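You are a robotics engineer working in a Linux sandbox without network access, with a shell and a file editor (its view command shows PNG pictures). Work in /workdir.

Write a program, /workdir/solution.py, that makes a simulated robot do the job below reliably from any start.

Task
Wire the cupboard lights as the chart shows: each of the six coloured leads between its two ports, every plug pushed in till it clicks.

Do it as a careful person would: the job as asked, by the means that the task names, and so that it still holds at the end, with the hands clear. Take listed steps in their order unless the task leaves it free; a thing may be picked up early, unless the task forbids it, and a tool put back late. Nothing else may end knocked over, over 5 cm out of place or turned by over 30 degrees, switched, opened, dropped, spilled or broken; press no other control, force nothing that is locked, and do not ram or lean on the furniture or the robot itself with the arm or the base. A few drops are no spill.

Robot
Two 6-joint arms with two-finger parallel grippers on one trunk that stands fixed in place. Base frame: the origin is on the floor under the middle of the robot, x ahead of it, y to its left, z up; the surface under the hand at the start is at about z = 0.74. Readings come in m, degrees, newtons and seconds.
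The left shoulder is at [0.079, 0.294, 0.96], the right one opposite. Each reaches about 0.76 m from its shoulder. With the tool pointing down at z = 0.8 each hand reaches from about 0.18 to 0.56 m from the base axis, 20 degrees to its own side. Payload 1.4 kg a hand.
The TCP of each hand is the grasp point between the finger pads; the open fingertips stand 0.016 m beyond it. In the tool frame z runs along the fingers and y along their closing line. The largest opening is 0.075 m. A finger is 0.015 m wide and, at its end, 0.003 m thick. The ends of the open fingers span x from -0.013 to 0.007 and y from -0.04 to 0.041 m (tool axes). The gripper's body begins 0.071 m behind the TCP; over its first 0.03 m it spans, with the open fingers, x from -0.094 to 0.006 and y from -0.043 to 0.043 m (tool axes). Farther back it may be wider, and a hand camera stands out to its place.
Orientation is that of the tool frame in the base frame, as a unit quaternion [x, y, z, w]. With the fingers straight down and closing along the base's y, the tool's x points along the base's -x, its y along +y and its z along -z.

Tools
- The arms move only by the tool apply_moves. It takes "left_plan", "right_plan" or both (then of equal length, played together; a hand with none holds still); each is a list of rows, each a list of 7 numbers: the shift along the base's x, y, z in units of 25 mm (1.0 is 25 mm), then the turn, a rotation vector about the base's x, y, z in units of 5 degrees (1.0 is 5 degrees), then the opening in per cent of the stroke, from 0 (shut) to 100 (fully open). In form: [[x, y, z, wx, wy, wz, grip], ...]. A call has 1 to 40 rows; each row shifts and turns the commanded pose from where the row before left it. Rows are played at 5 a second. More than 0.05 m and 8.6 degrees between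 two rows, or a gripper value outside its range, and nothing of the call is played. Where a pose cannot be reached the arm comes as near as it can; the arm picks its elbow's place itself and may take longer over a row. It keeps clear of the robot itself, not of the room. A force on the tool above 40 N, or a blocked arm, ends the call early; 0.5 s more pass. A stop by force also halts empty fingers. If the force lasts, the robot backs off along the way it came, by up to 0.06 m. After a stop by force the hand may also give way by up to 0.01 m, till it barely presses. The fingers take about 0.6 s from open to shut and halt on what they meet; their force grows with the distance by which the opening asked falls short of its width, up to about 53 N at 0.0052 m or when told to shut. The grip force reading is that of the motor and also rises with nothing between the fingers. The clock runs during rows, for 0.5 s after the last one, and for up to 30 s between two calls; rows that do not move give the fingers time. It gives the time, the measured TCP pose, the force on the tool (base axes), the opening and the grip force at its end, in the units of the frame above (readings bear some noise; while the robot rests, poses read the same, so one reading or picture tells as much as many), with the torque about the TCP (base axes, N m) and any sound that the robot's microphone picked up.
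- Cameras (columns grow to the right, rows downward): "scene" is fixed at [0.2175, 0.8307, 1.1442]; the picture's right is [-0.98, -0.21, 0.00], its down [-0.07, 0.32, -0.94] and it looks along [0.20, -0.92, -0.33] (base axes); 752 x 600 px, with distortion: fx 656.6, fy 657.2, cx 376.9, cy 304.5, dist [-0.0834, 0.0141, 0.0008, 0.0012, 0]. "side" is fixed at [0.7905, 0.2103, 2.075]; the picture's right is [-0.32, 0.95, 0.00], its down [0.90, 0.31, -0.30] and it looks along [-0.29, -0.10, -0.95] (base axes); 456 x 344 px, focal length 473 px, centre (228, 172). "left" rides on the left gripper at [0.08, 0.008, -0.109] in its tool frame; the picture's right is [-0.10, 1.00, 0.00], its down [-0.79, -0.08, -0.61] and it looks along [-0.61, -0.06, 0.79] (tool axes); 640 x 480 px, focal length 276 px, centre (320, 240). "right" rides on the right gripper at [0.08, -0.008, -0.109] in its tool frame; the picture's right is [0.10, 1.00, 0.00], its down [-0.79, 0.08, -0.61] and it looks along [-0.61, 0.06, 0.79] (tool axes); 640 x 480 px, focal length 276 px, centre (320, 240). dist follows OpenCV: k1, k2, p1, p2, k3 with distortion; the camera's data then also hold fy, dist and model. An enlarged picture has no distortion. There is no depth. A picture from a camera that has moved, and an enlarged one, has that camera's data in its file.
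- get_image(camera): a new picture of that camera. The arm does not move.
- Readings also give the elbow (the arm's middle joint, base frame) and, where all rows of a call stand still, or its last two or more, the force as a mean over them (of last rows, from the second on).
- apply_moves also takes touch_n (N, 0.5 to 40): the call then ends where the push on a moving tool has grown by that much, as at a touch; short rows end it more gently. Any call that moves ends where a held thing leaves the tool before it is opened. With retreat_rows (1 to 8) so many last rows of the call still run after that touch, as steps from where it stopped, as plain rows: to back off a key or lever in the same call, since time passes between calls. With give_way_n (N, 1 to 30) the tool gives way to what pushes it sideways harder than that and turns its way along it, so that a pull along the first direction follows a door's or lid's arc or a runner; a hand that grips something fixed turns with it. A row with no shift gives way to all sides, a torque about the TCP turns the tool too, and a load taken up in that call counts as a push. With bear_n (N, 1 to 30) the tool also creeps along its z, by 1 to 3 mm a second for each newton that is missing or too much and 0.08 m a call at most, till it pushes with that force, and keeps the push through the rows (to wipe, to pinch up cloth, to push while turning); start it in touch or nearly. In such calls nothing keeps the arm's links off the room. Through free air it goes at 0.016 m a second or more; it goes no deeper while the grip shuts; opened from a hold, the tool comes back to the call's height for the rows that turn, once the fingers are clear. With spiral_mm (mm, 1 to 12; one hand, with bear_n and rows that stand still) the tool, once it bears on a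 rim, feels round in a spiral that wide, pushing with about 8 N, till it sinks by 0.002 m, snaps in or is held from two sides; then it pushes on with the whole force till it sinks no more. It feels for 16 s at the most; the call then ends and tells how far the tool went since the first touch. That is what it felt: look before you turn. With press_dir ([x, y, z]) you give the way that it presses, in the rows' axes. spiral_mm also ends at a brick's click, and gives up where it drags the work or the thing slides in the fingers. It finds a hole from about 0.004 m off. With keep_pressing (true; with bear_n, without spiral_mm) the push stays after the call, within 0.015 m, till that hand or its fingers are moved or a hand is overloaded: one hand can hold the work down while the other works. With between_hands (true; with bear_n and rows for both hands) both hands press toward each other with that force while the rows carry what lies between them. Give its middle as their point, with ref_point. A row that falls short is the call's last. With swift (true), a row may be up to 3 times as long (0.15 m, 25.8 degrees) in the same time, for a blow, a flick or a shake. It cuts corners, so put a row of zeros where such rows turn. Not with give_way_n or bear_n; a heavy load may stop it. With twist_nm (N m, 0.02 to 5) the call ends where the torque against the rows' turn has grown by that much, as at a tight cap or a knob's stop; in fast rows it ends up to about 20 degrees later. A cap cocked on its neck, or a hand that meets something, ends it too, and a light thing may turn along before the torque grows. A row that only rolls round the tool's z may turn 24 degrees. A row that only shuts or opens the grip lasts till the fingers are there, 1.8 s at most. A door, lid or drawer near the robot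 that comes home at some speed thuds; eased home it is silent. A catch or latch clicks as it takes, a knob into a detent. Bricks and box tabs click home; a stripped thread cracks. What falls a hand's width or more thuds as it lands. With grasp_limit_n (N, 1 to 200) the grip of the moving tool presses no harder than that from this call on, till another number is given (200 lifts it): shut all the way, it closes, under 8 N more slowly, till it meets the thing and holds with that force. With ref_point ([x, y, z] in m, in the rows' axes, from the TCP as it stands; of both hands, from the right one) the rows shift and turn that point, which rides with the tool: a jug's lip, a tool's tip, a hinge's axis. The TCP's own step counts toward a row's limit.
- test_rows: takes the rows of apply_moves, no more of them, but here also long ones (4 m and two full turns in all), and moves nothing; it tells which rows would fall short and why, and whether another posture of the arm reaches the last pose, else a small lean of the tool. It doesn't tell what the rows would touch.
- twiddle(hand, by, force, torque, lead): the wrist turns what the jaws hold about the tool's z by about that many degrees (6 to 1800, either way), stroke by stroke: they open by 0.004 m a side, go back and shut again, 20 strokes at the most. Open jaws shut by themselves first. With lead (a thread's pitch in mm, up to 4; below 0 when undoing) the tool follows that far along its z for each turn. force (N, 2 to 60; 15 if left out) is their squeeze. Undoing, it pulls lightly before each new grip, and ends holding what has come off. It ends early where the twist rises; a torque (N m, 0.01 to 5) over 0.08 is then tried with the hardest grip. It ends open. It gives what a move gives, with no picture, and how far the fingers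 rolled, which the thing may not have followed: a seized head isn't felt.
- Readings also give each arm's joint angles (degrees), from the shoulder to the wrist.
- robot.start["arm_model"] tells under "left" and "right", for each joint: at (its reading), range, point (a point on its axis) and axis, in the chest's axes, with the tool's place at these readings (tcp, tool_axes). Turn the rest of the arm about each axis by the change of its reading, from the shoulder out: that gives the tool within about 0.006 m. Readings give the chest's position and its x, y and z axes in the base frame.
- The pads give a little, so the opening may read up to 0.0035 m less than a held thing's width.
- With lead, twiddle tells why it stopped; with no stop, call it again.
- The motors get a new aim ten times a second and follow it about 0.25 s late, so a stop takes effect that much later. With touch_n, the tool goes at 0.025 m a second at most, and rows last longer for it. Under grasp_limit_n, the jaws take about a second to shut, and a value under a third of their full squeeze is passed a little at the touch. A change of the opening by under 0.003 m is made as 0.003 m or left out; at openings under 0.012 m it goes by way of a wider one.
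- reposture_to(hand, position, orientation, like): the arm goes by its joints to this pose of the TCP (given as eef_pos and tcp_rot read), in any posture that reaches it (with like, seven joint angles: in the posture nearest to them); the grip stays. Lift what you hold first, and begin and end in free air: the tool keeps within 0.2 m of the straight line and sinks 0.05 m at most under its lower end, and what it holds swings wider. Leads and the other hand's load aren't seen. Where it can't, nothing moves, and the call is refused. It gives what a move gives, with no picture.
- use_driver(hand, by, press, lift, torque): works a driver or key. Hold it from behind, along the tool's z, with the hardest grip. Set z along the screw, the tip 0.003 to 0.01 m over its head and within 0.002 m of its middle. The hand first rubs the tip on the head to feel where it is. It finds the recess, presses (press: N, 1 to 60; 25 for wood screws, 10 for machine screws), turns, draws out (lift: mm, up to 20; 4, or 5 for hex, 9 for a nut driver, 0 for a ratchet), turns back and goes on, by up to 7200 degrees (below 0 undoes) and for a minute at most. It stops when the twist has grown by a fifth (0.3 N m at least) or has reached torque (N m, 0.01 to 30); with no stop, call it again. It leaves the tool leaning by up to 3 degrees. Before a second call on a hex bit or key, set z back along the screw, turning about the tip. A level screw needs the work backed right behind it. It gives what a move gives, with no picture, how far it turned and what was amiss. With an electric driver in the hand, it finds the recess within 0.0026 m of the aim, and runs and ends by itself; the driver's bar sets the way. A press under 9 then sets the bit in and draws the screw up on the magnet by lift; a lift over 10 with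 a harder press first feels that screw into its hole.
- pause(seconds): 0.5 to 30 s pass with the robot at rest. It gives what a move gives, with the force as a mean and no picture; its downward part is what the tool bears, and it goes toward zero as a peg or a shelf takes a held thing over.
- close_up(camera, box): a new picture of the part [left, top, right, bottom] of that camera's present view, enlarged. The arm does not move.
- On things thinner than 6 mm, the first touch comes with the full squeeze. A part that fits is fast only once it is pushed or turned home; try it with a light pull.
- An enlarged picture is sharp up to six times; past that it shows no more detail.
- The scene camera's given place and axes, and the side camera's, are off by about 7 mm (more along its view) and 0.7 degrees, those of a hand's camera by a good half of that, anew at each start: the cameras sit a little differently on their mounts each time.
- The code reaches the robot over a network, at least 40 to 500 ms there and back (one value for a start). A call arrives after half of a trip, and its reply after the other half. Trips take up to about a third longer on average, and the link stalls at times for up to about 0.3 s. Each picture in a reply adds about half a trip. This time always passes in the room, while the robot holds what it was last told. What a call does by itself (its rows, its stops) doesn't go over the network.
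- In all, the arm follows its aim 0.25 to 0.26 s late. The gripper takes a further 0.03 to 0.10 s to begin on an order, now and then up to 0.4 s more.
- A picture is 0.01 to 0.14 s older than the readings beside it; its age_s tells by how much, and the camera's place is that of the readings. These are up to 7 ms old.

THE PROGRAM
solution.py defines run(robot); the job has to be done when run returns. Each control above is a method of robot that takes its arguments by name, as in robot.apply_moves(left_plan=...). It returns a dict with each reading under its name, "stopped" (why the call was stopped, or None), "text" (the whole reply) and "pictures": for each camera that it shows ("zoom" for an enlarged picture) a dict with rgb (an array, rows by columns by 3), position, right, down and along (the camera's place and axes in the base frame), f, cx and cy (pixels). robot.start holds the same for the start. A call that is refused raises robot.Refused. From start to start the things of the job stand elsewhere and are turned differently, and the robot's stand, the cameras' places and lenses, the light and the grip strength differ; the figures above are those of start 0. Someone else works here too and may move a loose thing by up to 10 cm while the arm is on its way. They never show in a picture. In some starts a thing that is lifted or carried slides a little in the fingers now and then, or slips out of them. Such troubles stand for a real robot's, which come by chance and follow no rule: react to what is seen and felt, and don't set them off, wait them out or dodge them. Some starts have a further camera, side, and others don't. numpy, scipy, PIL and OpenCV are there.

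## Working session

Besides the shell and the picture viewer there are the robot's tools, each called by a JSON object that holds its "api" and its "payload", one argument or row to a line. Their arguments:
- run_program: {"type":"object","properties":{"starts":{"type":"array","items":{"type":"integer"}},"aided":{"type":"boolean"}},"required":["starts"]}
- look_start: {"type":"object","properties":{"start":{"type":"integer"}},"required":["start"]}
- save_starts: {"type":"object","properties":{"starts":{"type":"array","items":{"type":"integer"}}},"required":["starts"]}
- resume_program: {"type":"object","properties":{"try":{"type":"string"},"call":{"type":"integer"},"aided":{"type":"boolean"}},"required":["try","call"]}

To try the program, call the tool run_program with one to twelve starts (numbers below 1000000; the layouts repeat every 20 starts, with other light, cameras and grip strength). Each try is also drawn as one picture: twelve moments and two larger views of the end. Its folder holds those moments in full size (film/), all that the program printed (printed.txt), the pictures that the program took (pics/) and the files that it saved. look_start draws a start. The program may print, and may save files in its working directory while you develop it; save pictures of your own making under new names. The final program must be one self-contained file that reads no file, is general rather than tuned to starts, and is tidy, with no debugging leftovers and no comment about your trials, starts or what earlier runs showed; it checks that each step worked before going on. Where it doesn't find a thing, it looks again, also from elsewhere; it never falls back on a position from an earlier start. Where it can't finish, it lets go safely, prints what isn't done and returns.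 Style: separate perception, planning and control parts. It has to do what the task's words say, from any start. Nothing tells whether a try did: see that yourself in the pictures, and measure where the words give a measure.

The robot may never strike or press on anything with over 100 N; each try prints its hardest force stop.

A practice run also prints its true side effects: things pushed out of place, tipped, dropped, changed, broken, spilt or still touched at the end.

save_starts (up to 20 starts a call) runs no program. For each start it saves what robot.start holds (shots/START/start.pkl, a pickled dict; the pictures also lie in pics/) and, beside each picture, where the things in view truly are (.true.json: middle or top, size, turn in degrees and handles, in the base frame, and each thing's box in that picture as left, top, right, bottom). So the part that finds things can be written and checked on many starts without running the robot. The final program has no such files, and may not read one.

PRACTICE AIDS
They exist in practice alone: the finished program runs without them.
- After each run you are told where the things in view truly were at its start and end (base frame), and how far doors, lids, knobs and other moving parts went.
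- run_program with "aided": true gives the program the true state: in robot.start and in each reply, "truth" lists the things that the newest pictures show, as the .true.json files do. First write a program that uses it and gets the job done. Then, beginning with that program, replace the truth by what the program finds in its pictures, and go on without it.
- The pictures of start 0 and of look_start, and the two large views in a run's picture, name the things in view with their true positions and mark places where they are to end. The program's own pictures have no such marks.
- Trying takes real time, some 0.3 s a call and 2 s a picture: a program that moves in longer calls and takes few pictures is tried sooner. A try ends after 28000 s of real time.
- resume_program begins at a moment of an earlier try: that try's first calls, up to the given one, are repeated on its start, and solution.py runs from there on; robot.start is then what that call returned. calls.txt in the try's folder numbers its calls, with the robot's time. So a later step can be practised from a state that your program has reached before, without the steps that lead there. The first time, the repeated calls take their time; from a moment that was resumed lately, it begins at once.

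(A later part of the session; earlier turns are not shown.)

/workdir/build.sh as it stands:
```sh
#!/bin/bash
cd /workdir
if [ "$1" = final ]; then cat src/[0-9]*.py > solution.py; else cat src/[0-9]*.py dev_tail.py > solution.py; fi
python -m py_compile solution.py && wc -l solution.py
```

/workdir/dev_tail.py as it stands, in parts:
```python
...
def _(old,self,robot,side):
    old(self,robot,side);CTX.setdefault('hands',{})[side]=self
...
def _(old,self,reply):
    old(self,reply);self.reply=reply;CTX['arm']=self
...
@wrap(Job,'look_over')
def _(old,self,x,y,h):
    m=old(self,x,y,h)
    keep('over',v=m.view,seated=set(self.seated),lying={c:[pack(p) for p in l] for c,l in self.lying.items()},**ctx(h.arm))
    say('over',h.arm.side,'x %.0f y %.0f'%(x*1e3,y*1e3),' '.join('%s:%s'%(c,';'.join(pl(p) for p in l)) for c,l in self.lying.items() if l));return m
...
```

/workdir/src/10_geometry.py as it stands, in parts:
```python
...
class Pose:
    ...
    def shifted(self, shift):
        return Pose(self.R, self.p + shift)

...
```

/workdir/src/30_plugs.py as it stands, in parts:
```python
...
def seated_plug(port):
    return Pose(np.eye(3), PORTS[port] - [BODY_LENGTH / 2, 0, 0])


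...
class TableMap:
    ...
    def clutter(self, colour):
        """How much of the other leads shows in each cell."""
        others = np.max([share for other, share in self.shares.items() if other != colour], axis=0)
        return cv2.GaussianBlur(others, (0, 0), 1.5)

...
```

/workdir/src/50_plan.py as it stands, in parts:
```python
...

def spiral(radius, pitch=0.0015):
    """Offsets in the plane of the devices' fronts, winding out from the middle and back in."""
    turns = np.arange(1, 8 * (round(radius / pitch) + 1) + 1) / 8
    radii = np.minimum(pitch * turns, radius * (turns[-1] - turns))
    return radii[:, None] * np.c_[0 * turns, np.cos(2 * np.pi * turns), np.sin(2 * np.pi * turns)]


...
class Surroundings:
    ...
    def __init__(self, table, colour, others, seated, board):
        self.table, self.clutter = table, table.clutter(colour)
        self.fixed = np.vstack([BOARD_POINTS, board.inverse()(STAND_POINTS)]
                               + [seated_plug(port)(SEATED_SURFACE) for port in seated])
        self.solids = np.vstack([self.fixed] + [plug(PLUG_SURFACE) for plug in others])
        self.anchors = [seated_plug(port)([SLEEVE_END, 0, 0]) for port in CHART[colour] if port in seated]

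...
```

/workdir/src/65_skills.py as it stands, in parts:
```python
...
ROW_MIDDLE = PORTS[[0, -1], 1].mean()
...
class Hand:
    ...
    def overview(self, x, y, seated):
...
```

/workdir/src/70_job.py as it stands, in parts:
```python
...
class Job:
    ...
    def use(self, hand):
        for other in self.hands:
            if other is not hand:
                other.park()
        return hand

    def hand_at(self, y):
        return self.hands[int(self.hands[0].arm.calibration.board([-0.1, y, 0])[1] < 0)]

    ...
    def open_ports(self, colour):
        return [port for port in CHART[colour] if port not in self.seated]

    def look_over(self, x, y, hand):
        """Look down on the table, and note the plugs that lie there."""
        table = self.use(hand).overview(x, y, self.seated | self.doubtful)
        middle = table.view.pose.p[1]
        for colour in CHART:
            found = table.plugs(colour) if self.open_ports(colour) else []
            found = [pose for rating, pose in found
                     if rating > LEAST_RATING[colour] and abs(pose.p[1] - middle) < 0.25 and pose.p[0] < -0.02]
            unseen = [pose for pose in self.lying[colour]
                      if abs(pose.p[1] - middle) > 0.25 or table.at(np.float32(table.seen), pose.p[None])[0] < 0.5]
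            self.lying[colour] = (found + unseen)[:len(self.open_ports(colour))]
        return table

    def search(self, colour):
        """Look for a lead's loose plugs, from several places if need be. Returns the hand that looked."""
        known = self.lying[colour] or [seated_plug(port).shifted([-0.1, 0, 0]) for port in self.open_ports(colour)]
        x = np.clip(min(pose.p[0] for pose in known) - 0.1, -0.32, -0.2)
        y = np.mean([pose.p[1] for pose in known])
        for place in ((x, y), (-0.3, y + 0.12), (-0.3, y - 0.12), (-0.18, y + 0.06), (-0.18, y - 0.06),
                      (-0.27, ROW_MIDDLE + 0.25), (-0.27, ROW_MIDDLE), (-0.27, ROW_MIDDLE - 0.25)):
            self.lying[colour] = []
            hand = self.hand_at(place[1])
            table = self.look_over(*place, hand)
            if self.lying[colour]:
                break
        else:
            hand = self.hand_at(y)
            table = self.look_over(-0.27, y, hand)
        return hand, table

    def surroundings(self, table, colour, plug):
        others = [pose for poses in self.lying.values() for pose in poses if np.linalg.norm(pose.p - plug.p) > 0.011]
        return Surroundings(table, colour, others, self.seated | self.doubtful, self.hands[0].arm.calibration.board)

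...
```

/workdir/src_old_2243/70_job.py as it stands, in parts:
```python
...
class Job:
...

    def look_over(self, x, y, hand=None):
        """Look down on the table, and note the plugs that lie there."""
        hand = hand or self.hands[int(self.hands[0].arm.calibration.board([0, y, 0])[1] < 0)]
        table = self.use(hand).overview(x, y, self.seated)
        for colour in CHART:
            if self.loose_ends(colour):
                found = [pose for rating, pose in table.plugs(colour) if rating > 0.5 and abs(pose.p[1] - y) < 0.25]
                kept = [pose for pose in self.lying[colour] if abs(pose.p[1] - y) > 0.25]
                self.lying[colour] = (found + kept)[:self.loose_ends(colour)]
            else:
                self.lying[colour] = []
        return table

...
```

View /workdir/v/m.png

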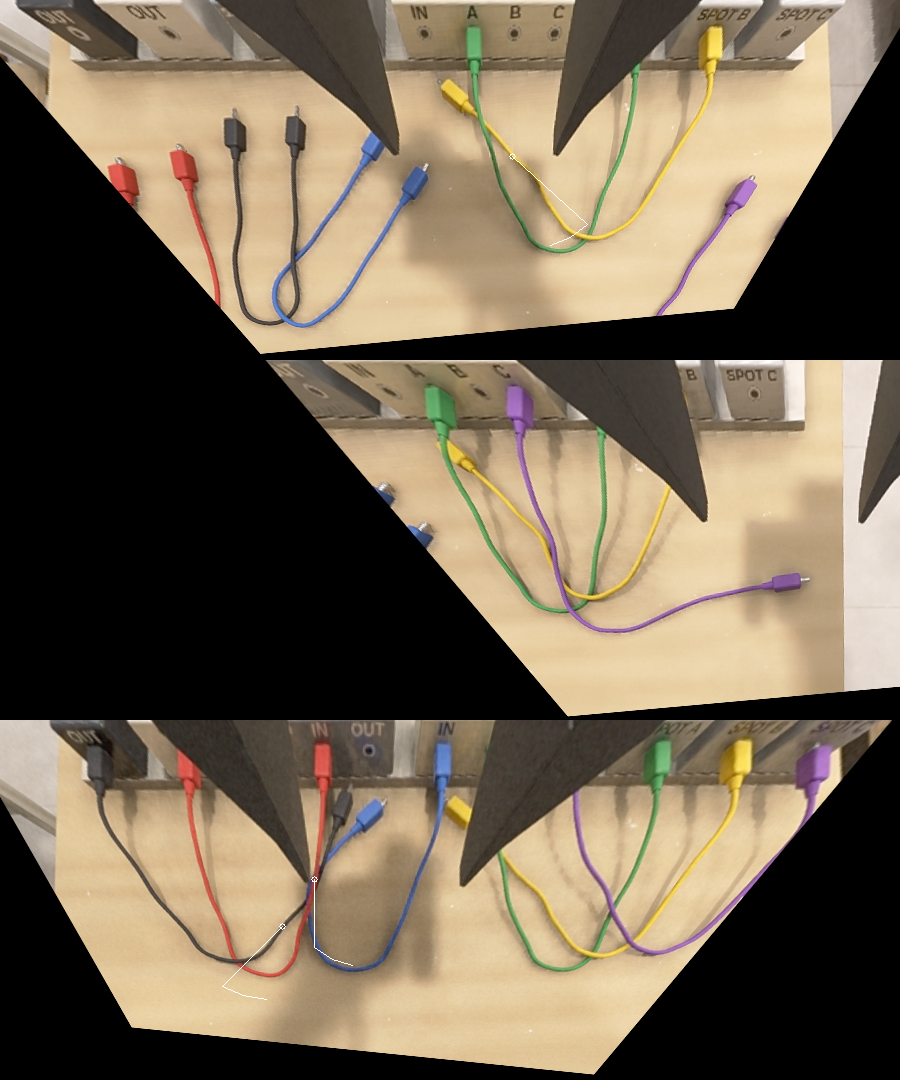

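```bash
cd /workdir && python - <<'E'
p='/workdir/src/50_plan.py';s=open(p).read()
s=s.replace("self.table, self.clutter = table, table.clutter(colour)","self.table, self.clutter = table, np.maximum(table.clutter(colour), np.float32(0.3) * ~table.seen)")
open(p,'w').write(s)
p='/workdir/src/70_job.py';s=open(p).read()
old=s[s.index("    def search(self"):s.index("    def surroundings")]
new='''    def search(self, colour):
        """Look for a lead's loose plugs, from several places if need be, and last from above them.
        Returns the hand that has looked, and its map."""
        expected = self.lying[colour] or [seated_plug(port).shifted([-0.1, 0, 0]) for port in self.open_ports(colour)]
        x, y = viewpoint(expected)
        for place in ((x, y), (-0.3, y + 0.12), (-0.3, y - 0.12), (-0.18, y + 0.06), (-0.18, y - 0.06),
                      (-0.27, ROW_MIDDLE + 0.25), (-0.27, ROW_MIDDLE), (-0.27, ROW_MIDDLE - 0.25), (-0.27, y)):
            self.lying[colour] = []
            table = self.look_over(*place)
            if self.lying[colour]:
                better = viewpoint(self.lying[colour])
                if abs(better[1] - place[1]) > 0.05 or better[0] < place[0] - 0.05:
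                    place, table = better, self.look_over(*better)
                break
        return self.hand_at(place[1]), table

'''
s=s.replace(old,new)
s=s.replace('''    def look_over(self, x, y, hand):
        """Look down on the table, and note the plugs that lie there."""
        table = self.use(hand).overview(''','''    def look_over(self, x, y, hand=None):
        """Look down on the table, and note the plugs that lie there."""
        table = self.use(hand or self.hand_at(y)).overview(''')
open(p,'w').write(s)
p='/workdir/src/50_plan.py';s=open(p).read()
s=s.replace('''def spiral(''','''def viewpoint(plugs):
    """The point from which onward to see these plugs between the open fingers."""
    places = np.array([plug.p for plug in plugs])
    return np.clip(places[:, 0].min() - 0.11, -0.33, -0.2), places[:, 1].mean()


def spiral(''')
open(p,'w').write(s)
p='/workdir/dev_tail.py';s=open(p).read()
s=s.replace("def _(old,self,x,y,h):\n    m=old(self,x,y,h)\n","def _(old,self,x,y,h=None):\n    m=old(self,x,y,h);h=h or self.hand_at(y)\n")
open(p,'w').write(s)
E
./build.sh
```

```text
1696 solution.py
```

{"api": "run_program", "payload": {
  "starts": [0,3,5,6]
}}

```text
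start 0: the program ran to its end; ended at 1719 s after 1103 calls; force stops 1, the hardest at 40 N; side effects: none; picture: runs/013_start0/film.png
truly, at the start (base frame, m): red lead middle [0.323, 0.278, 0.743]; red plug middle [0.424, 0.331, 0.746], turned -77.0 degrees; red plug middle [0.437, 0.273, 0.746], turned -77.0 degrees; black lead middle [0.36, 0.193, 0.744]; black plug middle [0.471, 0.224, 0.746], turned -88.0 degrees; black plug middle [0.473, 0.164, 0.747], turned -93.0 degrees; blue lead middle [0.35, 0.129, 0.744]; blue plug middle [0.46, 0.086, 0.746], turned -121.0 degrees; blue plug middle [0.42, 0.047, 0.746], turned -123.0 degrees; yellow lead middle [0.328, -0.052, 0.743]; yellow plug middle [0.437, -0.021, 0.746], turned -89.0 degrees; yellow plug middle [0.438, -0.081, 0.746], turned -89.0 degrees; green lead middle [0.263, -0.192, 0.744]; green plug middle [0.349, -0.117, 0.746], turned -64.0 degrees; green plug middle [0.375, -0.172, 0.747], turned -66.0 degrees; purple lead middle [0.298, -0.241, 0.743]
truly, at the end (base frame, m): red lead middle [0.314, 0.245, 0.743]; red plug middle [0.415, 0.245, 0.747], turned -102.0 degrees; red plug middle [0.425, 0.267, 0.747], turned -71.0 degrees; black lead middle [0.424, 0.24, 0.761]; black plug middle [0.528, 0.335, 0.776], turned -90.0 degrees; black plug middle [0.528, 0.175, 0.776], turned -90.0 degrees; blue lead middle [0.436, 0.111, 0.764]; blue plug middle [0.525, 0.095, 0.776], turned -91.0 degrees; blue plug middle [0.525, 0.03, 0.776], turned -90.0 degrees; yellow lead middle [0.425, -0.137, 0.759]; yellow plug middle [0.526, -0.05, 0.776], turned -90.0 degrees; yellow plug middle [0.526, -0.226, 0.776], turned -91.0 degrees; green lead middle [0.29, -0.17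, 0.744]; green plug middle [0.385, -0.189, 0.746], turned -124.0 degrees; green plug middle [0.401, -0.211, 0.746], turned -99.0 degrees; purple lead middle [0.298, -0.241, 0.743]
 from after the stop); the commanded pose is now the measured one.
Setback: the fingers have met something on the way down.
Setback: the fingers have met something on the way down.
Setback: the blue plug does not go into SPLITTER IN.
Setback: the blue plug does not go into SPLITTER IN.
Setback: the fingers have met something on the way down.
Setback: the red plug does not go into DRIVER OUT.
Setback: the fingers have met something on the way down.
Setback: the fingers have met something on the way down.
Setback: the fingers have met something on the way down.
Setback: the black plug is not where it was.
Setback: the fingers have missed the red lead.
Setback: the fingers have met something on the way down.
Setback: the fingers have met something on the way down.
Setback: the fingers have met something on the way down.
Setback: the fingers have met something on the way down.
Setback: the fingers have met something on the way down.
Setback: the fingers have met something on the way down.
Setback: the fingers have met something on the way down.
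Setback: the fingers have met something on the way down.
Setback: the fingers have met something on the way down.
Setback: the red plug is not where it was.
Setback: the red plug is not where it was.
Setback: the fingers have met something on the way down.
Setback: the fingers have met something on the way down.
Setback: the fingers have met something on the way down.
Setback: the fingers have met something on the way down.
Setback: the fingers have met something on the way down.
Setback: the fingers have met something on the way down.
Setback: the fingers have met something on the way down.
Setback: the fingers have met something on the way down.
Setback: the fingers have met something on the way down.
Setback: the fingers have met something on the way down.
Setback: the fingers have met something on the way down.
Setback: the fingers have met something on the way down.
Setback: the fingers have met something on the way down.
Setback: the fingers have met something on the way down.
Setback: the fingers have met something on the way down.
Setback: the fingers have met something on the way down.
Not done: the red lead is not plugged into DRIVER OUT.
Not done: the red lead is not plugged into DIMMER IN.
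Not done: the green lead is not plugged into SPLITTER A.
Not done: the green lead is not plugged into SPOT A.
Not done: the purple lead is not plugged into SPLITTER C.
Not done: the purple lead is not plugged into SPOT C.

start 3: the program ran to its end; ended at 1791 s after 1139 calls; force stops 1, the hardest at 40 N; side effects: none; picture: runs/013_start3/film.png
truly, at the start (base frame, m): red lead middle [0.341, 0.22, 0.743]; red plug middle [0.452, 0.25, 0.746], turned -90.0 degrees; red plug middle [0.451, 0.19, 0.746], turned -90.0 degrees; black lead middle [0.332, 0.135, 0.743]; black plug middle [0.448, 0.148, 0.746], turned -99.0 degrees; black plug middle [0.438, 0.088, 0.746], turned -99.0 degrees; blue lead middle [0.347, -0.025, 0.743]; blue plug middle [0.457, 0.004, 0.746], turned -91.0 degrees; blue plug middle [0.457, -0.056, 0.746], turned -91.0 degrees; yellow lead middle [0.35, -0.137, 0.743]; yellow plug middle [0.455, -0.094, 0.746], turned -83.0 degrees; yellow plug middle [0.462, -0.154, 0.746], turned -83.0 degrees; green lead middle [0.275, -0.257, 0.743]; green plug middle [0.383, -0.223, 0.746], turned -88.0 degrees; green plug middle [0.386, -0.283, 0.746], turned -88.0 degrees; purple lead middle [0.318, -0.45, 0.743]
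truly, at the end (base frame, m): red lead middle [0.401, 0.099, 0.751]; red plug middle [0.481, 0.178, 0.746], turned -76.0 degrees; red plug middle [0.526, 0.035, 0.776], turned -91.0 degrees; black lead middle [0.429, 0.132, 0.757]; black plug middle [0.528, 0.235, 0.776], turned -90.0 degrees; black plug middle [0.528, 0.075, 0.776], turned -90.0 degrees; blue lead middle [0.398, -0.068, 0.751]; blue plug middle [0.467, 0.014, 0.746], turned -67.0 degrees; blue plug middle [0.526, -0.07, 0.776], turned -90.0 degrees; yellow lead middle [0.4, -0.272, 0.754]; yellow plug middle [0.462, -0.146, 0.746], turned -44.0 degrees; yellow plug middle [0.526, -0.326, 0.776], turned -90.0 degrees; green lead middle [0.267, -0.271, 0.743]; green plug middle [0.363, -0.309, 0.746], turned -128.0 degrees; green plug middle [0.366, -0.329, 0.746], turned -109.0 degrees; purple lead middle [0.405, -0.391, 0.751]
back: the fingers have met something on the way down.
Setback: the fingers have met something on the way down.
Setback: the fingers have met something on the way down.
Setback: the fingers have met something on the way down.
Setback: the fingers have met something on the way down.
Setback: the fingers have met something on the way down.
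Setback: the fingers have met something on the way down.
Setback: the fingers have met something on the way down.
Setback: the fingers have met something on the way down.
Setback: the fingers have met something on the way down.
Setback: the fingers have met something on the way down.
Setback: the fingers have met something on the way down.
Setback: the fingers have met something on the way down.
Setback: the fingers have met something on the way down.
Setback: the fingers have met something on the way down.
Setback: the fingers have met something on the way down.
Setback: the fingers have met something on the way down.
Setback: the fingers have met something on the way down.
Setback: the fingers have met something on the way down.
Setback: stopped in row 3 (right hand): the force on the tool passed its limit at 40 N (the readings are from after the stop); the commanded pose is now the measured one.
Setback: the fingers have met something on the way down.
Setback: the fingers have met something on the way down.
Setback: the fingers have met something on the way down.
Setback: the fingers have met something on the way down.
Setback: the fingers have met something on the way down.
Setback: the fingers have met something on the way down.
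Setback: the fingers have met something on the way down.
Setback: the fingers have met something on the way down.
Setback: the fingers have met something on the way down.
Setback: the fingers have met something on the way down.
Setback: the fingers have met something on the way down.
Setback: the fingers have met something on the way down.
Setback: the fingers have met something on the way down.
Setback: the fingers have met something on the way down.
Setback: the fingers have met something on the way down.
Setback: the fingers have met something on the way down.
Not done: the red lead is not plugged into DRIVER OUT.
Not done: the blue lead is not plugged into DIMMER OUT.
Not done: the green lead is not plugged into SPLITTER A.
Not done: the green lead is not plugged into SPOT A.
Not done: the yellow lead is not plugged into SPLITTER B.
Not done: the purple lead is not plugged into SPLITTER C.

start 5: the program ran to its end; ended at 1865 s after 1201 calls; force stops 3, the hardest at 40 N; side effects: none; picture: runs/013_start5/film.png
truly, at the start (base frame, m): red lead middle [0.332, 0.122, 0.743]; red plug middle [0.429, 0.182, 0.746], turned -74.0 degrees; red plug middle [0.446, 0.124, 0.746], turned -74.0 degrees; black lead middle [0.292, 0.007, 0.745]; black plug middle [0.37, 0.086, 0.746], turned -57.0 degrees; black plug middle [0.403, 0.049, 0.747], turned -63.0 degrees; blue lead middle [0.288, -0.015, 0.744]; blue plug middle [0.401, -0.036, 0.746], turned -115.0 degrees; blue plug middle [0.372, -0.089, 0.746], turned -114.0 degrees; yellow lead middle [0.325, -0.227, 0.743]; yellow plug middle [0.401, -0.142, 0.746], turned -57.0 degrees; yellow plug middle [0.433, -0.192, 0.746], turned -57.0 degrees; green lead middle [0.256,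 -0.33, 0.743]; green plug middle [0.365, -0.296, 0.746], turned -88.0 degrees; green plug middle [0.367, -0.356, 0.746], turned -88.0 degrees; purple lead middle [0.306, -0.503, 0.743]
truly, at the end (base frame, m): red lead middle [0.371, 0.056, 0.76]; red plug middle [0.475, 0.105, 0.776], turned -91.0 degrees; red plug middle [0.476, -0.016, 0.776], turned -88.0 degrees; black lead middle [0.373, 0.1, 0.758]; black plug middle [0.478, 0.185, 0.776], turned -90.0 degrees; black plug middle [0.477, 0.025, 0.776], turned -89.0 degrees; blue lead middle [0.352, -0.069, 0.75]; blue plug middle [0.419, 0.051, 0.746], turned -49.0 degrees; blue plug middle [0.475, -0.12, 0.776], turned -89.0 degrees; yellow lead middle [0.374, -0.288, 0.756]; yellow plug middle [0.475, -0.2, 0.775], turned -89.0 degrees; yellow plug middle [0.476, -0.376, 0.776], turned -91.0 degrees; green lead middle [0.341, -0.308, 0.748]; green plug middle [0.376, -0.204, 0.746], turned -63.0 degrees; green plug middle [0.475, -0.308, 0.776], turned -90.0 degrees; purple lead middle [0.349, -0.372, 0.752]
Setback: the black plug is not where it was.
Setback: stopped in row 3 (right hand): the force on the tool passed its limit at 40 N (the readings are from after the stop); the commanded pose is now the measured one.
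Setback: stopped in row 2 (right hand): the force on the tool passed its limit at 40 N (the readings are from after the stop); the commanded pose is now the measured one.
Setback: stopped in row 4 (right hand): the force on the tool passed its limit at 40 N (the readings are from after the stop); the commanded pose is now the measured one.
Setback: the purple plug does not go into SPLITTER C.
Setback: the fingers have met something on the way down.
Setback: the fingers have met something on the way down.
Setback: the fingers have met something on the way down.
Setback: the fingers have met something on the way down.
Setback: the fingers have met something on the way down.
Setback: the fingers have met something on the way down.
Setback: the fingers have met something on the way down.
Setback: the fingers have missed the purple lead.
Setback: the fingers have missed the purple lead.
Not done: the blue lead is not plugged into DIMMER OUT.
Not done: the green lead is not plugged into SPLITTER A.
Not done: the purple lead is not plugged into SPLITTER C.

start 6: the program ran to its end; ended at 2282 s after 1398 calls; force stops 0; side effects: none; picture: runs/013_start6/film.png
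truly, at the start (base frame, m): red lead middle [0.275, 0.192, 0.743]; red plug middle [0.366, 0.258, 0.746], turned -66.0 degrees; red plug middle [0.386, 0.211, 0.746], turned -68.0 degrees; black lead middle [0.295, 0.15, 0.746]; black plug middle [0.417, 0.123, 0.746], turned -113.0 degrees; black plug middle [0.366, 0.065, 0.746], turned -119.0 degrees; blue lead middle [0.279, 0.016, 0.743]; blue plug middle [0.392, -0.002, 0.746], turned -115.0 degrees; blue plug middle [0.366, -0.057, 0.746], turned -115.0 degrees; yellow lead middle [0.322, -0.137, 0.743]; yellow plug middle [0.432, -0.108, 0.746], turned -91.0 degrees; yellow plug middle [0.431, -0.168, 0.746], turned -90.0 degrees; green lead middle [0.301, -0.273, 0.744]; green plug middle [0.408, -0.215, 0.746], turned -73.0 degrees; green plug middle [0.401, -0.26, 0.747], turned -63.0 degrees; purple lead middle [0.326, -0.354, 0.744]
truly, at the end (base frame, m): red lead middle [0.429, 0.07, 0.76]; red plug middle [0.476, 0.155, 0.776], turned -89.0 degrees; red plug middle [0.476, 0.035, 0.776], turned -90.0 degrees; black lead middle [0.376, 0.145, 0.755]; black plug middle [0.478, 0.235, 0.776], turned -90.0 degrees; black plug middle [0.478, 0.075, 0.776], turned -90.0 degrees; blue lead middle [0.367, -0.035, 0.76]; blue plug middle [0.476, -0.005, 0.776], turned -90.0 degrees; blue plug middle [0.475, -0.07, 0.776], turned -90.0 degrees; yellow lead middle [0.346, -0.227, 0.752]; yellow plug middle [0.339, -0.062, 0.746], turned -13.0 degrees; yellow plug middle [0.476, -0.326, 0.776], turned -91.0 degrees; green lead middle [0.336, -0.231, 0.744]; green plug middle [0.394, -0.129, 0.746], turned -73.0 degrees; green plug middle [0.431, -0.187, 0.746], turned -60.0 degrees; purple lead middle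 [0.38, -0.296, 0.761]
Setback: the blue plug does not go into DIMMER OUT.
Setback: the yellow plug does not go into SPOT B.
Setback: the yellow plug does not go into SPLITTER B.
Setback: the blue plug does not go into DIMMER OUT.
Setback: the blue plug does not go into SPLITTER IN.
Setback: the fingers have met something on the way down.
Setback: the blue plug does not go into SPLITTER IN.
Setback: stopped in row 4 (right hand): the arm was blocked; the commanded pose is now the measured one.
Setback: the fingers have met something on the way down.
Setback: the fingers have met something on the way down.
Setback: the fingers have met something on the way down.
Setback: the fingers have met something on the way down.
Setback: the green plug can be neither taken nor dragged.
Setback: the green plug can be neither taken nor dragged.
Setback: the fingers have missed the blue lead.
Setback: the fingers have met something on the way down.
Setback: the fingers have met something on the way down.
Setback: the fingers have met something on the way down.
Setback: the fingers have met something on the way down.
Setback: the fingers have met something on the way down.
Setback: the fingers have met something on the way down.
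Setback: the fingers have met something on the way down.
Setback: the fingers have met something on the way down.
Setback: the fingers have met something on the way down.
Setback: the fingers have met something on the way down.
Setback: the fingers have met something on the way down.
Setback: the blue plug does not go into DIMMER OUT.
Not done: the green lead is not plugged into SPLITTER A.
Not done: the green lead is not plugged into SPOT A.
Not done: the yellow lead is not plugged into SPLITTER B.
```

```bash
cd /workdir; sed -n 1,135p runs/013_start0/log.txt | cut -c1-175
```

```text
[3]   ports [1, 2, 3, 4, 5, 6, 7, 8, 9, 10, 11] [-32.8 -40.3  11.9]
[5]   ports [2, 3, 4, 5, 6, 7, 8, 9, 10, 11] [-1.6 -0.8 -4.1]
[7]   ports [1, 2, 3, 4, 5, 6, 7, 8, 9] [ 1.  -2.3 -0.9]
[9]   ports [2, 3, 4, 5, 6, 7, 8, 9, 10, 11] [-1.5  4.5  0.6]
[11]   ports [5, 6, 7, 8, 9, 10, 11] [1.3 1.6 2.2]
[13]   ports [5, 7, 8, 9, 10, 11] [ 0.7 -1.5 -0. ]
[15]   ports [5, 8, 9, 11] [-0.1  1.2  0.4]
[17]   ports [7, 8, 9, 11] [0.4 0.7 0.5]
[19]   ports [4, 5, 6, 8, 9, 10, 11] [ 0.3 -0.3 -0.2]
[21]   ports [1, 2, 3, 4, 5, 6, 7, 8, 9] [ 1.  -2.  -0.9]
[21] CAL finger seat [ 1.7 -1.  -7.8] hand [ 3.2 -0.3 -0.3] board [0.547  0.339  0.7265 0.0011] offs [ 0.   1.1  0.5 -3.4 -0.7  2.5]
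[23] over right x -290 y -514 blue:-121,-286,-30 green:-192,-451,30;-166,-508,20 yellow:-105,-355,0 purple:-168,-663,-30;-134,-612,-30
[26]   ports [0, 1, 2, 3, 4, 5, 6, 7, 8, 9, 10, 11] [0.8 0.3 2. ]
[28]   ports [0, 1, 2, 3, 4, 5, 6, 7, 8, 9] [-2.2 -0.8 -1.7]
[30]   ports [2, 3, 4, 5, 6, 7, 8, 9, 10] [ 2.6  3.4 -3.7]
[32]   ports [1, 2, 3, 4, 5, 6, 7, 8] [-0.4 -1.6 -0.8]
[34]   ports [0, 1, 2, 3, 4, 5, 6] [ 0.4 -0.2  0.6]
[36]   ports [0, 1, 2, 3, 4] [ 0.4  0.8 -0.3]
[38]   ports [0, 2, 3, 4, 6, 7] [ 0.4 -1.4  0.5]
[40]   ports [0, 2, 3, 4] [0.2 0.2 0.5]
[42]   ports [0, 1, 2, 3, 5, 6, 7, 8] [ 0.7  1.2 -0.3]
[44]   ports [2, 3, 4, 5, 6, 8, 9, 10] [ 0.4  1.1 -1.2]
[44] CAL finger seat [-0.6  0.7 -5.6] hand [ 4.1 -2.1 -1.6] board [ 0.5472  0.3295  0.7281 -0.0056] offs [-0.   0.8  0.8 -3.8 -1.2 -0.9]
[46] over left x -290 y -114 black:-75,-111,0;-72,-170,0 red:-118,-3,10;-105,-62,10 blue:-121,-289,-30 green:-192,-451,30;-166,-508,20 yellow:-105,-357,0 purple:-168,-663,-30;
[48] over left x -228 y -32 black:-71,-170,0;-82,-112,0 red:-117,-4,10;-104,-63,10 blue:-82,-250,-30;-121,-289,-30 green:-192,-451,30;-166,-508,20 yellow:-105,-357,0 purple:-1
[49]   fit top [0.2 0.7 0. ] [0.4 0.1 2.8] support 0.67
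[50]   fit top [0.  0.7 0. ] [-0.  -0.   2.1] support 0.50
[50] PICK left red -117,-3,12 along 7 open 26 cost 1.09
[52]   fit hover [0.3 0.3 0. ] [ 0.1 -0.1  3.1] support 0.75
[54]    steer err [-1.9 -2.4 -2.5] z 37.3
[55]    steer err [-0.8 -0.1 -0.6] z 33.3
[56]    steer err [ 1.9 -0.4  1.2] z 18.3
[57]    steer err [ 2.2 -1.2  2.2] z 15.3
[58]    steer err [ 1.9 -0.   2. ] z 15.3
[59]   hold err [ 2.  -0.1  2. ] gap 0.012 fr [0.2 0.6 0.5 0.6 0.3 0.3] sag [ 0.  -0.1 -0.  -0.2  0.   0. ]
[59] PLUG red 1
[62]   ports [0, 1, 2] [-0.1  0.   0. ]
[62]   fit front [-0.2 -0.   0.1] [0.  1.2 0. ] support 0.45
[62]   fit front [ 0.2 -0.1 -0.1] [0.1 0.  0. ] support 0.40
[63]    push  0.0 tip [-12.2  -0.8  -1.3] goal [-11.   0.   0.] F [-2.9, -0.2, 0.1] rows 2
[64]    push  0.0 tip [-8.4 -0.8  0.8] goal [-8.  0.  0.] F [-4.0, 0.3, 1.0] rows 1
[65]    push  0.0 tip [-5.7  0.5  0.7] goal [-5.  0.  0.] F [-3.1, 0.2, 0.3] rows 1
[66]    push  0.0 tip [ 2.   0.4 -0.5] goal [3. 0. 0.] F [-4.1, -0.6, 0.3] rows 3
[67]    push  2.0 tip [2.6 0.6 0.1] goal [2. 0. 0.] F [-2.2, 0.2, -0.3] rows 2
[68]    push  3.0 tip [4.4 0.2 0.1] goal [2.6 0.  0. ] F [-1.0, 0.8, -2.4] rows 24
[69]    push  8.0 tip [7.  0.3 0.7] goal [4.4 0.  0. ] F [-6.0, -0.1, -1.9] rows 2
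[70]    push 13.0 tip [8.4 1.2 0.9] goal [7. 0. 0.] F [-13.1, 0.0, 1.0] rows 2
[71]    push 17.0 tip [8.9 1.4 1.1] goal [8.4 0.  0. ] F [-17.3, -0.7, 2.5] rows 2
[72]    push 21.0 tip [8.8 1.4 0.7] goal [8.9 0.  0. ] F [-19.3, 0.6, 7.7] rows 2
[73]    push 25.0 tip [8.9 1.4 0.1] goal [8.8 0.  0. ] F [-24.7, -0.2, 10.8] rows 2
[74]    push 28.0 tip [ 9.   1.6 -0.1] goal [8.9 0.  0. ] F [-26.2, 0.4, 14.6] rows 2
[75]    push 31.0 tip [ 9.   1.7 -0.5] goal [9. 0. 0.] F [-27.1, 0.1, 17.4] rows 2
[76]    push  0.0 tip [ 4.9 -0.6 -0.6] goal [2.6 0.  0. ] F [1.9, 0.3, 1.3] rows 2
[78]    push  0.0 tip [-6.6 -0.2 -1.1] goal [-9.  0.  0.] F [2.0, 0.1, -2.0] rows 2
[80]   ports [0, 1, 2] [0.2 0.7 0.2]
[80]   fit front [-0.3 -0.1  0.2] [0.1 1.6 0.1] support 0.33
[81]    push  0.0 tip [-11.8   1.   -0.6] goal [-11.   0.   0.] F [-1.9, 0.1, 0.0] rows 2
[82]    push  0.0 tip [-9.1  0.2  0.5] goal [-8.  0.  0.] F [-2.8, -0.1, 0.6] rows 1
[83]    push  0.0 tip [-4.4  0.7  0.5] goal [-5.  0.  0.] F [-3.6, -0.1, 1.0] rows 1
[84]    push  0.0 tip [ 2.9  0.9 -0.2] goal [3. 0. 0.] F [-5.1, 0.8, 0.5] rows 3
[85]    push  2.0 tip [3.3 0.4 0.2] goal [2.9 0.  0. ] F [-3.2, 0.0, -1.7] rows 2
[86]    push  3.0 tip [ 5.2 -0.   0.5] goal [3.3 0.  0. ] F [-1.1, 0.2, -1.1] rows 32
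[87]    push  8.0 tip [6.8 1.3 0.9] goal [5.2 0.  0. ] F [-5.1, 1.6, -3.8] rows 2
[88]    push 13.0 tip [8.1 1.7 1.2] goal [6.8 0.  0. ] F [-14.6, -0.1, -1.4] rows 2
[89]    push 17.0 tip [8.6 2.2 1.3] goal [8.1 0.  0. ] F [-18.3, 1.3, 2.9] rows 2
[90]    push 21.0 tip [8.7 2.3 0.8] goal [8.6 0.  0. ] F [-20.9, 0.3, 7.3] rows 2
[91]    push 25.0 tip [8.8 2.4 0.4] goal [8.7 0.  0. ] F [-24.2, 1.6, 11.7] rows 2
[92]    push 28.0 tip [8.8 2.6 0.2] goal [8.8 0.  0. ] F [-26.5, -0.4, 13.7] rows 2
[93]    push 31.0 tip [8.7 2.6 0.1] goal [8.8 0.  0. ] F [-27.9, 0.2, 18.0] rows 2
[94]    push  0.0 tip [ 4.7 -0.3  0.1] goal [2.3 0.  0. ] F [3.0, 0.1, -0.5] rows 2
[96]    push  0.0 tip [-4.9  0.7 -1.2] goal [-9.  0.  0.] F [1.8, -0.2, -2.2] rows 2
[98]   ports [0, 1, 2] [-0.2 -0.1 -0.1]
[98]   fit front [-0.5 -0.1  0.4] [0.  2.1 0.2] support 0.20
[99]    push  0.0 tip [-10.1   0.3   0.8] goal [-11.   0.   0.] F [-3.4, 0.0, 1.0] rows 2
[100]    push  0.0 tip [-8.  -0.4  0.1] goal [-8.  0.  0.] F [-3.9, 0.7, 0.6] rows 1
[101]    push  0.0 tip [-4.6  0.4 -0.6] goal [-5.  0.  0.] F [-3.9, 1.4, 0.9] rows 1
[102]    push  0.0 tip [ 2.8 -0.6 -0.5] goal [3. 0. 0.] F [-4.0, -0.2, 0.7] rows 3
[103]    push  2.0 tip [3.7 1.  0.3] goal [2.8 0.  0. ] F [1.3, -0.7, -1.0] rows 2
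[105]    push  3.0 tip [ 4.9 -0.3  0.5] goal [3.7 0.  0. ] F [-3.2, -0.3, -1.8] rows 40
[106]    push  8.0 tip [6.5 1.5 0.7] goal [4.9 0.  0. ] F [-7.2, 0.2, -2.1] rows 2
[107]    push 13.0 tip [7.8 2.  1.4] goal [6.5 0.  0. ] F [-11.2, 0.8, -1.8] rows 2
[108]    push 17.0 tip [8.3 2.1 1.2] goal [7.8 0.  0. ] F [-17.1, 0.5, 2.7] rows 2
[109]    push 21.0 tip [8.5 1.9 0.8] goal [8.3 0.  0. ] F [-20.4, -0.7, 5.7] rows 2
[110]    push 25.0 tip [8.6 2.  0.6] goal [8.5 0.  0. ] F [-20.9, 0.4, 11.0] rows 2
[111]    push 28.0 tip [8.8 2.1 0.3] goal [8.6 0.  0. ] F [-26.1, 0.2, 15.8] rows 2
[112]    * stopped in row 4 (left hand): the force on the tool passed its limit at 40 N (the readings are from after the stop); the commanded pose is now the mea
[114] SETBACK red stopped in row 4 (left hand): the force on the tool passed its limit at 40 N (the readings are from after the stop); the commanded pose is now the measured o
[117] over right x -302 y -480 black:-308,-417,90;-71,-170,0 red:-117,-4,10;-104,-63,10 blue:-122,-286,-30;-83,-247,-30 green:-192,-450,30;-167,-506,30 yellow:-105,-414,0;-105
[118]   fit top [ 0.8 -0.3  0. ] [ 0.5  0.2 -2.3] support 0.33
[119]   fit top [ 0.2 -0.2  0. ] [ 0.4  0.2 -4.7] support 0.00
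[121]   fit hover [ 0.3 -0.5  0. ] [-0.2 -0.3 -4.2] support 0.00
[121] DRAG right green at [-180.5 -445.     5. ] yaw 26 open 23.7 to [-112.  -450.3    5. ] yaw 0
[123]    steer err [ 0.5 -0.  -1.2] z 41.3
[124]    steer err [-2.  -0.9 -0.7] z 22.3
[125]    steer err [-1.6 -1.   1. ] z 19.3
[126]    steer err [-1.4 -1.4  0.9] z 19.3
[127]   hold err [-2.   0.4  1.1] gap 0.0122 fr [0.2 0.6 0.5 0.4 0.3 0.3] sag [ 0.  -0.1  0.   0.1  0.   0. ]
[128]    steer err [-1.1 -0.1 -1.4] z 22.3
[129] NOTE gap 0.0122
[133] over right x -215 y -385 black:-69,-168,0;-308,-417,90 red:-117,-4,10;-104,-63,10 blue:-80,-247,-30;-119,-286,-30 green:-134,-516,10;-123,-452,10 yellow:-102,-416,0;-102
[134]   fit top [0.2 0.  0. ] [ 0.2 -0.   1.1] support 0.50
[135]   fit top [-0.5  0.1  0. ] [-0.1 -0.  -0.2] support 0.67
[137]   fit hover [-5.2  0.   0. ] [-0.  -0.4  0.9] support 1.00
[137] DRAG right yellow at [-133.7 -414.6   -1.2] yaw -2 open 14.6 to [-123.6 -505.1   -1. ] yaw -3
[139]    steer err [-0.6 -0.9 -1. ] z 35.0
[140]    steer err [ 0.2 -0.6  3.2] z 16.0
[141]    steer err [-0.   0.1  6.3] z 13.0
[142]    steer err [ 0.8 -1.3  6. ] z 13.0
[142]   hold err [ 0.8 -1.3  6. ] gap 0.0146 fr [0.2 0.6 0.5 0.4 0.3 0.3] sag [ 0.  -0.2  0.   0.   0.   0. ]
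[144] SETBACK yellow the fingers have met something on the way down
[146] over right x -212 y -385 black:-69,-168,0;-308,-417,90 red:-117,-4,10;-104,-63,10 blue:-79,-248,-30;-119,-287,-30 green:-133,-516,10;-123,-453,10 yellow:-102,-355,0;-102
[147]   fit top [ 0.4 -0.1  0. ] [ 0.4 -0.1 -0.2] support 0.82
[148]   fit top [-0.  -0.1  0. ] [-0.  -0.   0.3] support 0.33
[150]   fit hover [-0.1  0.2  0. ] [-0.4 -0.4 -0.1] support 0.82
[150] DRAG right yellow at [-133.7 -354.6   -1.2] yaw 0 open 14.6 to [-183.6 -384.9   -1. ] yaw -0
[152]    steer err [ 0.8 -1.1  0.8] z 35.0
[153]    steer err [ 0.8 -0.   0.9] z 31.0
[154]    steer err [ 0.1 -0.6  3.6] z 16.0
[155]    steer err [-0.2 -0.3  6.5] z 13.0
[156]    steer err [ 0.3 -1.   6.4] z 13.0
[156]   hold err [ 0.3 -1.   6.4] gap 0.0149 fr [0.2 0.6 0.6 0.6 0.4 0.4] sag [ 0.  -0.1  0.1 -0.2 -0.1 -0.1]
[158] SETBACK yellow the fingers have met something on the way down
[160] over right x -212 y -386 black:-69,-168,0;-308,-417,90 red:-117,-4,10;-104,-63,10 blue:-80,-247,-30;-119,-287,-30 green:-133,-516,10;-123,-453,10 yellow:-102,-416,0;-102
[161]   fit top [ 0.6 -0.   0. ] [ 0.3 -0.   2.2] support 0.50
[162]   fit top [0.4 0.1 0. ] [-0.2 -0.  -1.1] support 0.33
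[162] PICK right yellow -103,-356,-1 along -4 open 26 cost 0.77
[164]   fit hover [-0.  0.  0.] [ 0.  -0.3  2.5] support 0.75
[166]    steer err [-1.1  0.2  0.5] z 37.2
[167]    steer err [-1.6 -0.   1. ] z 18.2
[168]    steer err [-1.6 -0.   4. ] z 15.2
[169]    steer err [-1.6 -0.   4. ] z 15.2
[170]   hold err [0.  1.8 3.6] gap 0.012 fr [0.2 0.7 0.5 0.5 0.4 0.4] sag [ 0.  -0.1  0.  -0.1 -0.1 -0.1]
[170] PLUG yellow 7
[173]   ports [5, 7, 8] [ 0.  -1.  -0.7]
[173]   fit front [0.3 0.2 1.5] [-0.   0.1 -0.1] support 1.00
```

```bash
cd /workdir && python summ.py 013 | grep -E "==|CAL|->" | cut -c1-250
```

```text
== 013_start0
[21] CAL finger seat [1.7 -1. -7.8] hand [3.2 -0.3 -0.3] board [0.547 0.339 0.7265 0.0011] offs [0. 1.1 0.5 -3.4 -0.7 2.5]
[44] CAL finger seat [-0.6 0.7 -5.6] hand [4.1 -2.1 -1.6] board [0.5472 0.3295 0.7281 -0.0056] offs [-0. 0.8 0.8 -3.8 -1.2 -0.9]
[50] left red -117,-3,12 along 7 open 26 cost 1.09 z2. ->1 |f-0.2,0.1 p1.2 s0.45 m[4.4 0.2 0.1] |f-0.3,0.2 p1.6 s0.33 m[5.2 -0. 0.5] |f-0.5,0.4 p2.1 s0.20 m[4.9 -0.3 0.5] *STOP 
[162] right yellow -103,-356,-1 cost 0.77 z3.6 ->7 |f0.3,1.5 p0.1 s1.00 m[5.7 -2. 0.2] OK21(-20.7)
[204] right yellow -85,-531,-39 cost 0.08 z2.5 ->10 |f-0.7,0.4 p-0.3 s0.18 m[6.6 -1.1 0.2] OK17(-16.0)
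[233] left blue -120,-290,-34 along 0 open 26 cost 0.75 z4.4 ->5 |f-0.3,1.1 p-0.3 s0.80 m[7.3 1.7 -0.8] pull4 pull8 pull13 pull18 |f-0.6,1.2 p-0.6 s1.00 m[6.3 1.7 -0.5] pull4 pull8 pull13 pull18 |f-0.6,1.2 p-0.9 s1.00 m[6.6 1.2 -0.4] pull4 pull8 pull
[316] left blue -118,-295,-32 along 7 open 26 cost 0.90 z4.3 ->5 |f1.,1.8 p0.7 s0.90 m[5.4 1.4 -0.6] pull4 pull8 |f0.7,2. p0.8 s0.80 m[4.9 1.8 -0.4] pull4 pull8 |f0.7,1.9 p0.4 s0.90 m[5.2 1.7 -0.] pull4 pull8 
[397] left blue -48,-236,-16 cost 0.27 z2.6 ->4 |f-0.9,0.6 p0. s1.00 m[4.6 0.5 0.5] OK25(-19.8)
[471] left red -40,-76,19 along 4 open 26 cost 0.47 z1.5 ->1 |f0.3,-0.2 p0.8 s0.27 m[-12.2 -0.2 -0.5] |f0.4,0.2 p-0.8 s0.30 m[-12. 0.7 1.1] |f-0.2,0.3 p1.4 s0.09 m[-11.9 1.6 2.3] 
[534] left black -47,-178,18 cost 0.18 z3.6 ->2 |f0.7,1. p3.1 s0.00 m[4.4 1.2 1.3] OK31(-26.5)
[771] left black -82,-130,27 cost 0.35 z2.3 ->0 |f-0.2,0.6 p0.4 s0.00 m[5. -0.3 0.2] OK25(-19.6)
[801] left blue -97,-320,-56 along -8 open 26 cost 0.41 z3.9 ->5 |f-1.,0.3 p-1. s1.00 m[7.8 1.5 -0.5] OK21(-19.2)
== 013_start3
[21] CAL finger seat [3. 1.9 -1.5] hand [2. -0.5 -2.7] board [0.542 0.2372 0.7311 0.0067] offs [0. 0.5 0.9 -3.1 -1.2 -2.6]
[44] CAL finger seat [2.3 0. 2.2] hand [0.5 1. -3.4] board [0.5299 0.2464 0.7329 0.016] offs [0. 1. 0.3 1.6 2.9 -0.4]
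[65] left black -101,-82,-1 cost 0.13 z4.1 ->0 |f0.4,2.5 p-3.7 s0.50 m[2.1 -0.2 0.5] |f0.6,1.5 p1.6 s0.00 m[5.5 1.1 1.1] OK17(-14.4)
[107] left black -107,-139,-43 cost 0.04 z3.7 ->2 |f0.3,1.7 p0.3 s0.08 m[6.7 0.8 0.] *STOP 
[133] CHECK 2 {1, 3, 4, 5} z0.1 pull4 pull8 pull13 pull18 *pop pull24 ->2 |f0.8,1.5 p3.7 s0.08 m[3.8 1.5 0.8] OK17(-17.0)
[197] left red -89,-47,-0 cost 0.51 z3.9 ->3 |f0.4,1.8 p0.5 s0.75 m[2.4 2.4 -1.] |f1.1,1.6 p0.5 s1.00 m[5.4 1.1 1.5] OK21(-16.3)
[269] left red -76,22,44 cost 0.68 z3.3 ->1 |f2.1,3. p2.2 s0.75 m[-3. 1. -1.6] |f2.2,3.1 p2.7 s1.00 m[-3.6 1.2 -0.5] pull4 |f2.5,3.3 p0.1 s1.00 m[-0.2 0. 2.7] pull4 pull8 pull13 
[385] right blue -118,-357,-21 along -4 open 21 cost 0.84 z3.6 ->5 |f-0.4,1.6 p0.7 s1.00 m[6.3 -1. 0.5] OK21(-19.1)
[741] right purple -83,-629,30 along 7 open 26 cost 1.06 z2.9 ->11 |f0.8,2. p0.7 s1.00 m[2.5 -0.5 1.1] *STOP 
[771] CHECK 11 {9, 10} z5.9 pull4 pull8 pull13 pull18 ->11 |f0.9,1.6 p-0.6 s1.00 m[2.1 -1.3 1.8] OK25(-21.1)
[1088] right yellow -104,-553,-21 cost 0.00 z2.9 ->10 |f-1.4,1. p0.4 s0.25 m[4.4 -0.5 0.1] OK28(-21.8)
== 013_start5
[21] CAL finger seat [-6.9 1.4 9.3] hand [1.9 -0.4 -4.1] board [0.4996 0.1821 0.7373 -0.0024] offs [0. 0.2 0.2 -2.9 0.5 -0.7]
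[44] CAL finger seat [0.8 0.7 -2.2] hand [2.3 2.6 -2.2] board [0.483 0.1836 0.7325 -0.0035] offs [-0. 1. 0.1 0.4 -1.3 -0.1]
[75] right green -121,-541,-12 along 7 open 26 cost 0.50 z2.5 ->9 |f-0.5,1.1 p0.5 s0.67 m[4.6 0. 0.7] *STOP 
[104] CHECK 9 {6, 7, 8, 10, 11} z3. pull4 ->9 |f-1.5,-2.1 p-6.4 s1.00 m[4.9 -0.5 0.6] *STOP 
[134] CHECK 9 {6, 7, 8, 10, 11} z-0.8 pull4 pull8 ->9 |f1.4,0.6 p0.8 s1.00 m[5.8 -0.5 0.7] OK17(-13.5)
[229] right yellow -81,-322,6 cost 0.00 z1.7 ->7 |f-0.3,0.3 p-0.5 s1.00 m[3. -0.6 1.1] OK25(-21.5)
[287] right yellow -138,-509,-45 along -8 open 26 cost 0.18 z2.6 ->10 |f-0.8,0.8 p-1.2 s0.64 m[4. -0.8 0.2] OK21(-14.4)
[332] left red -45,-62,16 along -8 open 26 cost 0.76 z2.4 ->3 |f0.5,0.6 p0.7 s1.00 m[5.3 1.7 0.1] OK21(-20.2)
[361] left red -60,-6,40 along -8 open 26 cost 0.62 z2.7 ->1 |f0.3,0.7 p0.3 s1.00 m[6.1 1.9 1.1] OK17(-13.4)
[408] right black -94,-141,39 cost 0.17 z2.8 ->2 |f-1.1,1.4 p0.3 s0.00 m[8.5 -1.3 0.1] OK25(-21.2) <lost from hover>
[454] left black -80,1,40 cost 0.20 z2.9 ->0 |f0.3,1.1 p-0.1 s0.27 m[4.7 0.8 0.5] OK17(-15.8)
[483] right blue -131,-303,-51 cost 0.06 z2.9 ->5 |f-2.,1.4 p-0.6 s1.00 m[4.2 -1. 0.9] OK17(-13.4)
[594] right purple -130,-561,30 along 7 open 21 cost 1.12 z2.8 ->8 |f-0.7,1.7 p1.2 s1.00 m[4. -0.1 0.8] pull4 |f-0.6,1.6 p0.9 s1.00 m[3.9 -1.3 0.9] *STOP 
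[644] CHECK 8 {6} z2.7 pull4 ->8 |f-1.9,-3.6 p-3. s0.00 m[8.6 -1.1 1.1] pull4 |f-1.,-3.8 p-1.6 s0.00 m[10.2 -0.7 -0.7] pull4 |f-0.5,-3.6 p0.2 s0.00 m[11.3 -1.7 -0.8] 
[722] right purple -75,-634,-53 cost 0.00 z3. ->11 |f-1.6,1.7 p0.1 s1.00 m[3. -0.3 1.] OK28(-21.6)
== 013_start6
[21] CAL finger seat [-0.7 -3.1 -1.1] hand [2.6 -0.4 -3.5] board [0.4873 0.2377 0.7336 0.0037] offs [-0. 0.8 0.3 -1.3 -0.9 0.1]
[44] CAL finger seat [1.1 6.1 -0.8] hand [3.1 0.3 -3.2] board [0.488 0.2399 0.7335 0.0031] offs [0. 0.8 0.3 -1.2 0.6 -3.2]
[50] left black -126,-168,-29 cost 0.03 z2.6 ->2 |f-0.9,0.2 p-1.5 s0.09 m[7. 1.6 -1.] OK28(-21.4)
[81] left black -48,-100,2 cost 0.10 z1.5 ->0 |f0.,0.3 p-0.2 s0.09 m[3.8 -1.5 0.6] OK28(-24.3)
[148] left blue -97,-235,-26 along 4 open 26 cost 1.19 z2.6 ->4 |f0.5,0.4 p-0.3 s1.00 m[5.8 1.5 -0.2] pull4 pull8 |f0.6,0.3 p-0.4 s1.00 m[4.9 -0.2 -0.3] pull4 pull8 |f0.4,0.3 p-0.6 s1.00 m[4.9 -0.2 -0.1] pull4 pull8 
[228] right yellow -106,-417,-17 along 7 open 26 cost 1.31 z2.9 ->10 |f-0.8,1.1 p0.7 s0.18 m[3.9 0.7 -0.4] pull4 |f-0.4,0.9 p0.6 s0.18 m[4.4 -0.1 -0.3] |f-0.8,1.1 p0.8 s0.18 m[5.4 -1.4 -0.1] pull4 
[302] right yellow -83,-379,-17 along 7 open 26 cost 1.20 z2.4 ->7 |f-0.7,0.3 p0. s0.91 m[4. -1.2 0.3] pull4 |f-1.7,0.8 p0.5 s0.45 m[4.2 -1.6 0.7] pull4 |f-1.5,0.7 p0.3 s0.73 m[3.7 -1.4 0.7] pull4 
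[379] left blue -93,-236,-22 along 7 open 26 cost 1.29 z1.7 ->4 |f-0.4,-0. p0.2 s1.00 m[5. 0. 0.1] pull4 |f-0.7,0.1 p0.5 s1.00 m[4.6 0.8 0.1] pull4 |f-0.9,0.2 p0.7 s1.00 m[5.9 1.2 0.3] pull4 
[458] right blue -87,-336,-25 along 7 open 26 cost 0.56 z2.6 ->5 |f-0.3,1. p1.1 s1.00 m[5.4 -2.2 0.1] pull4 |f-0.4,1. p1.2 s1.00 m[5.8 -0.9 0.2] pull4 |f-0.4,1. p1.3 s1.00 m[6.2 -2. 0.1] pull4 pull8 
[550] right blue -86,-337,-23 along 7 open 26 cost 0.86 z2.4 ->5 |f-1.1,1. p1.5 s1.00 m[4.7 -0.7 0.2] |f-1.1,1.1 p1.6 s1.00 m[5.8 -2.3 -0.3] |f-0.9,0.9 p1.5 s1.00 m[6.3 -0.9 -0.1] 
[641] right yellow -119,-405,-2 along 7 open 26 cost 1.19 z2.8 ->10 |f-0.2,0.9 p0.9 s0.18 m[3.8 -0.6 0.1] pull4 pull8 |f-0.1,0.8 p0.7 s0.18 m[4.5 -1.3 -0.1] pull4 pull8 |f-0.5,1. p1. s0.18 m[4.1 -0.1 0.1] *STOP 
[713] left red -123,23,24 along -8 open 26 cost 0.89 z2.6 ->1 |f0.4,0.4 p0.7 s1.00 m[4.1 -1.7 3.7] OK25(-19.4)
[787] right purple -61,-602,-27 along -8 open 26 cost 0.63 z2. ->8 |f0.3,0.1 p0.9 s1.00 m[4.7 -1.1 -0.1] OK25(-20.6)
[817] right purple -63,-658,-51 cost 0.28 z1.7 ->11 |f-1.,0. p0.6 s1.00 m[4.1 0.3 0.4] OK28(-22.5)
[903] right red -107,-51,116 along -8 open 26 cost 0.76 z4.4 ->3 |f0.7,2.7 p-1.4 s0.80 m[2.3 -2.2 1.3] OK25(-22.4)
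[976] CHECK 10 {9} z0.4 pull4 ->10 |f-1.1,-0.2 p0.1 s0.18 m[4. -0.1 1.1] OK25(-22.2) <lost from hover>
[1241] left blue -77,-238,-30 along 7 open 26 cost 0.70 z2. ->4 |f-0.4,0.2 p0.3 s1.00 m[5.8 0.8 0.2] |f-0.1,0.1 p-0.2 s1.00 m[4.7 -0.5 0.2] |f-0.2,0.1 p0.2 s1.00 m[5.3 0.1 0.4] 
[1334] left blue -77,-241,-16 cost 0.67 z1.9 ->4 |f0.2,-0. p-0.7 s1.00 m[5.1 0.7 0.7] OK17(-14.1)
[1363] right blue -96,-328,-40 cost 0.71 z2.4 ->5 |f-0.5,0.6 p1. s1.00 m[5.9 -1.5 0.3] OK17(-14.1)
```

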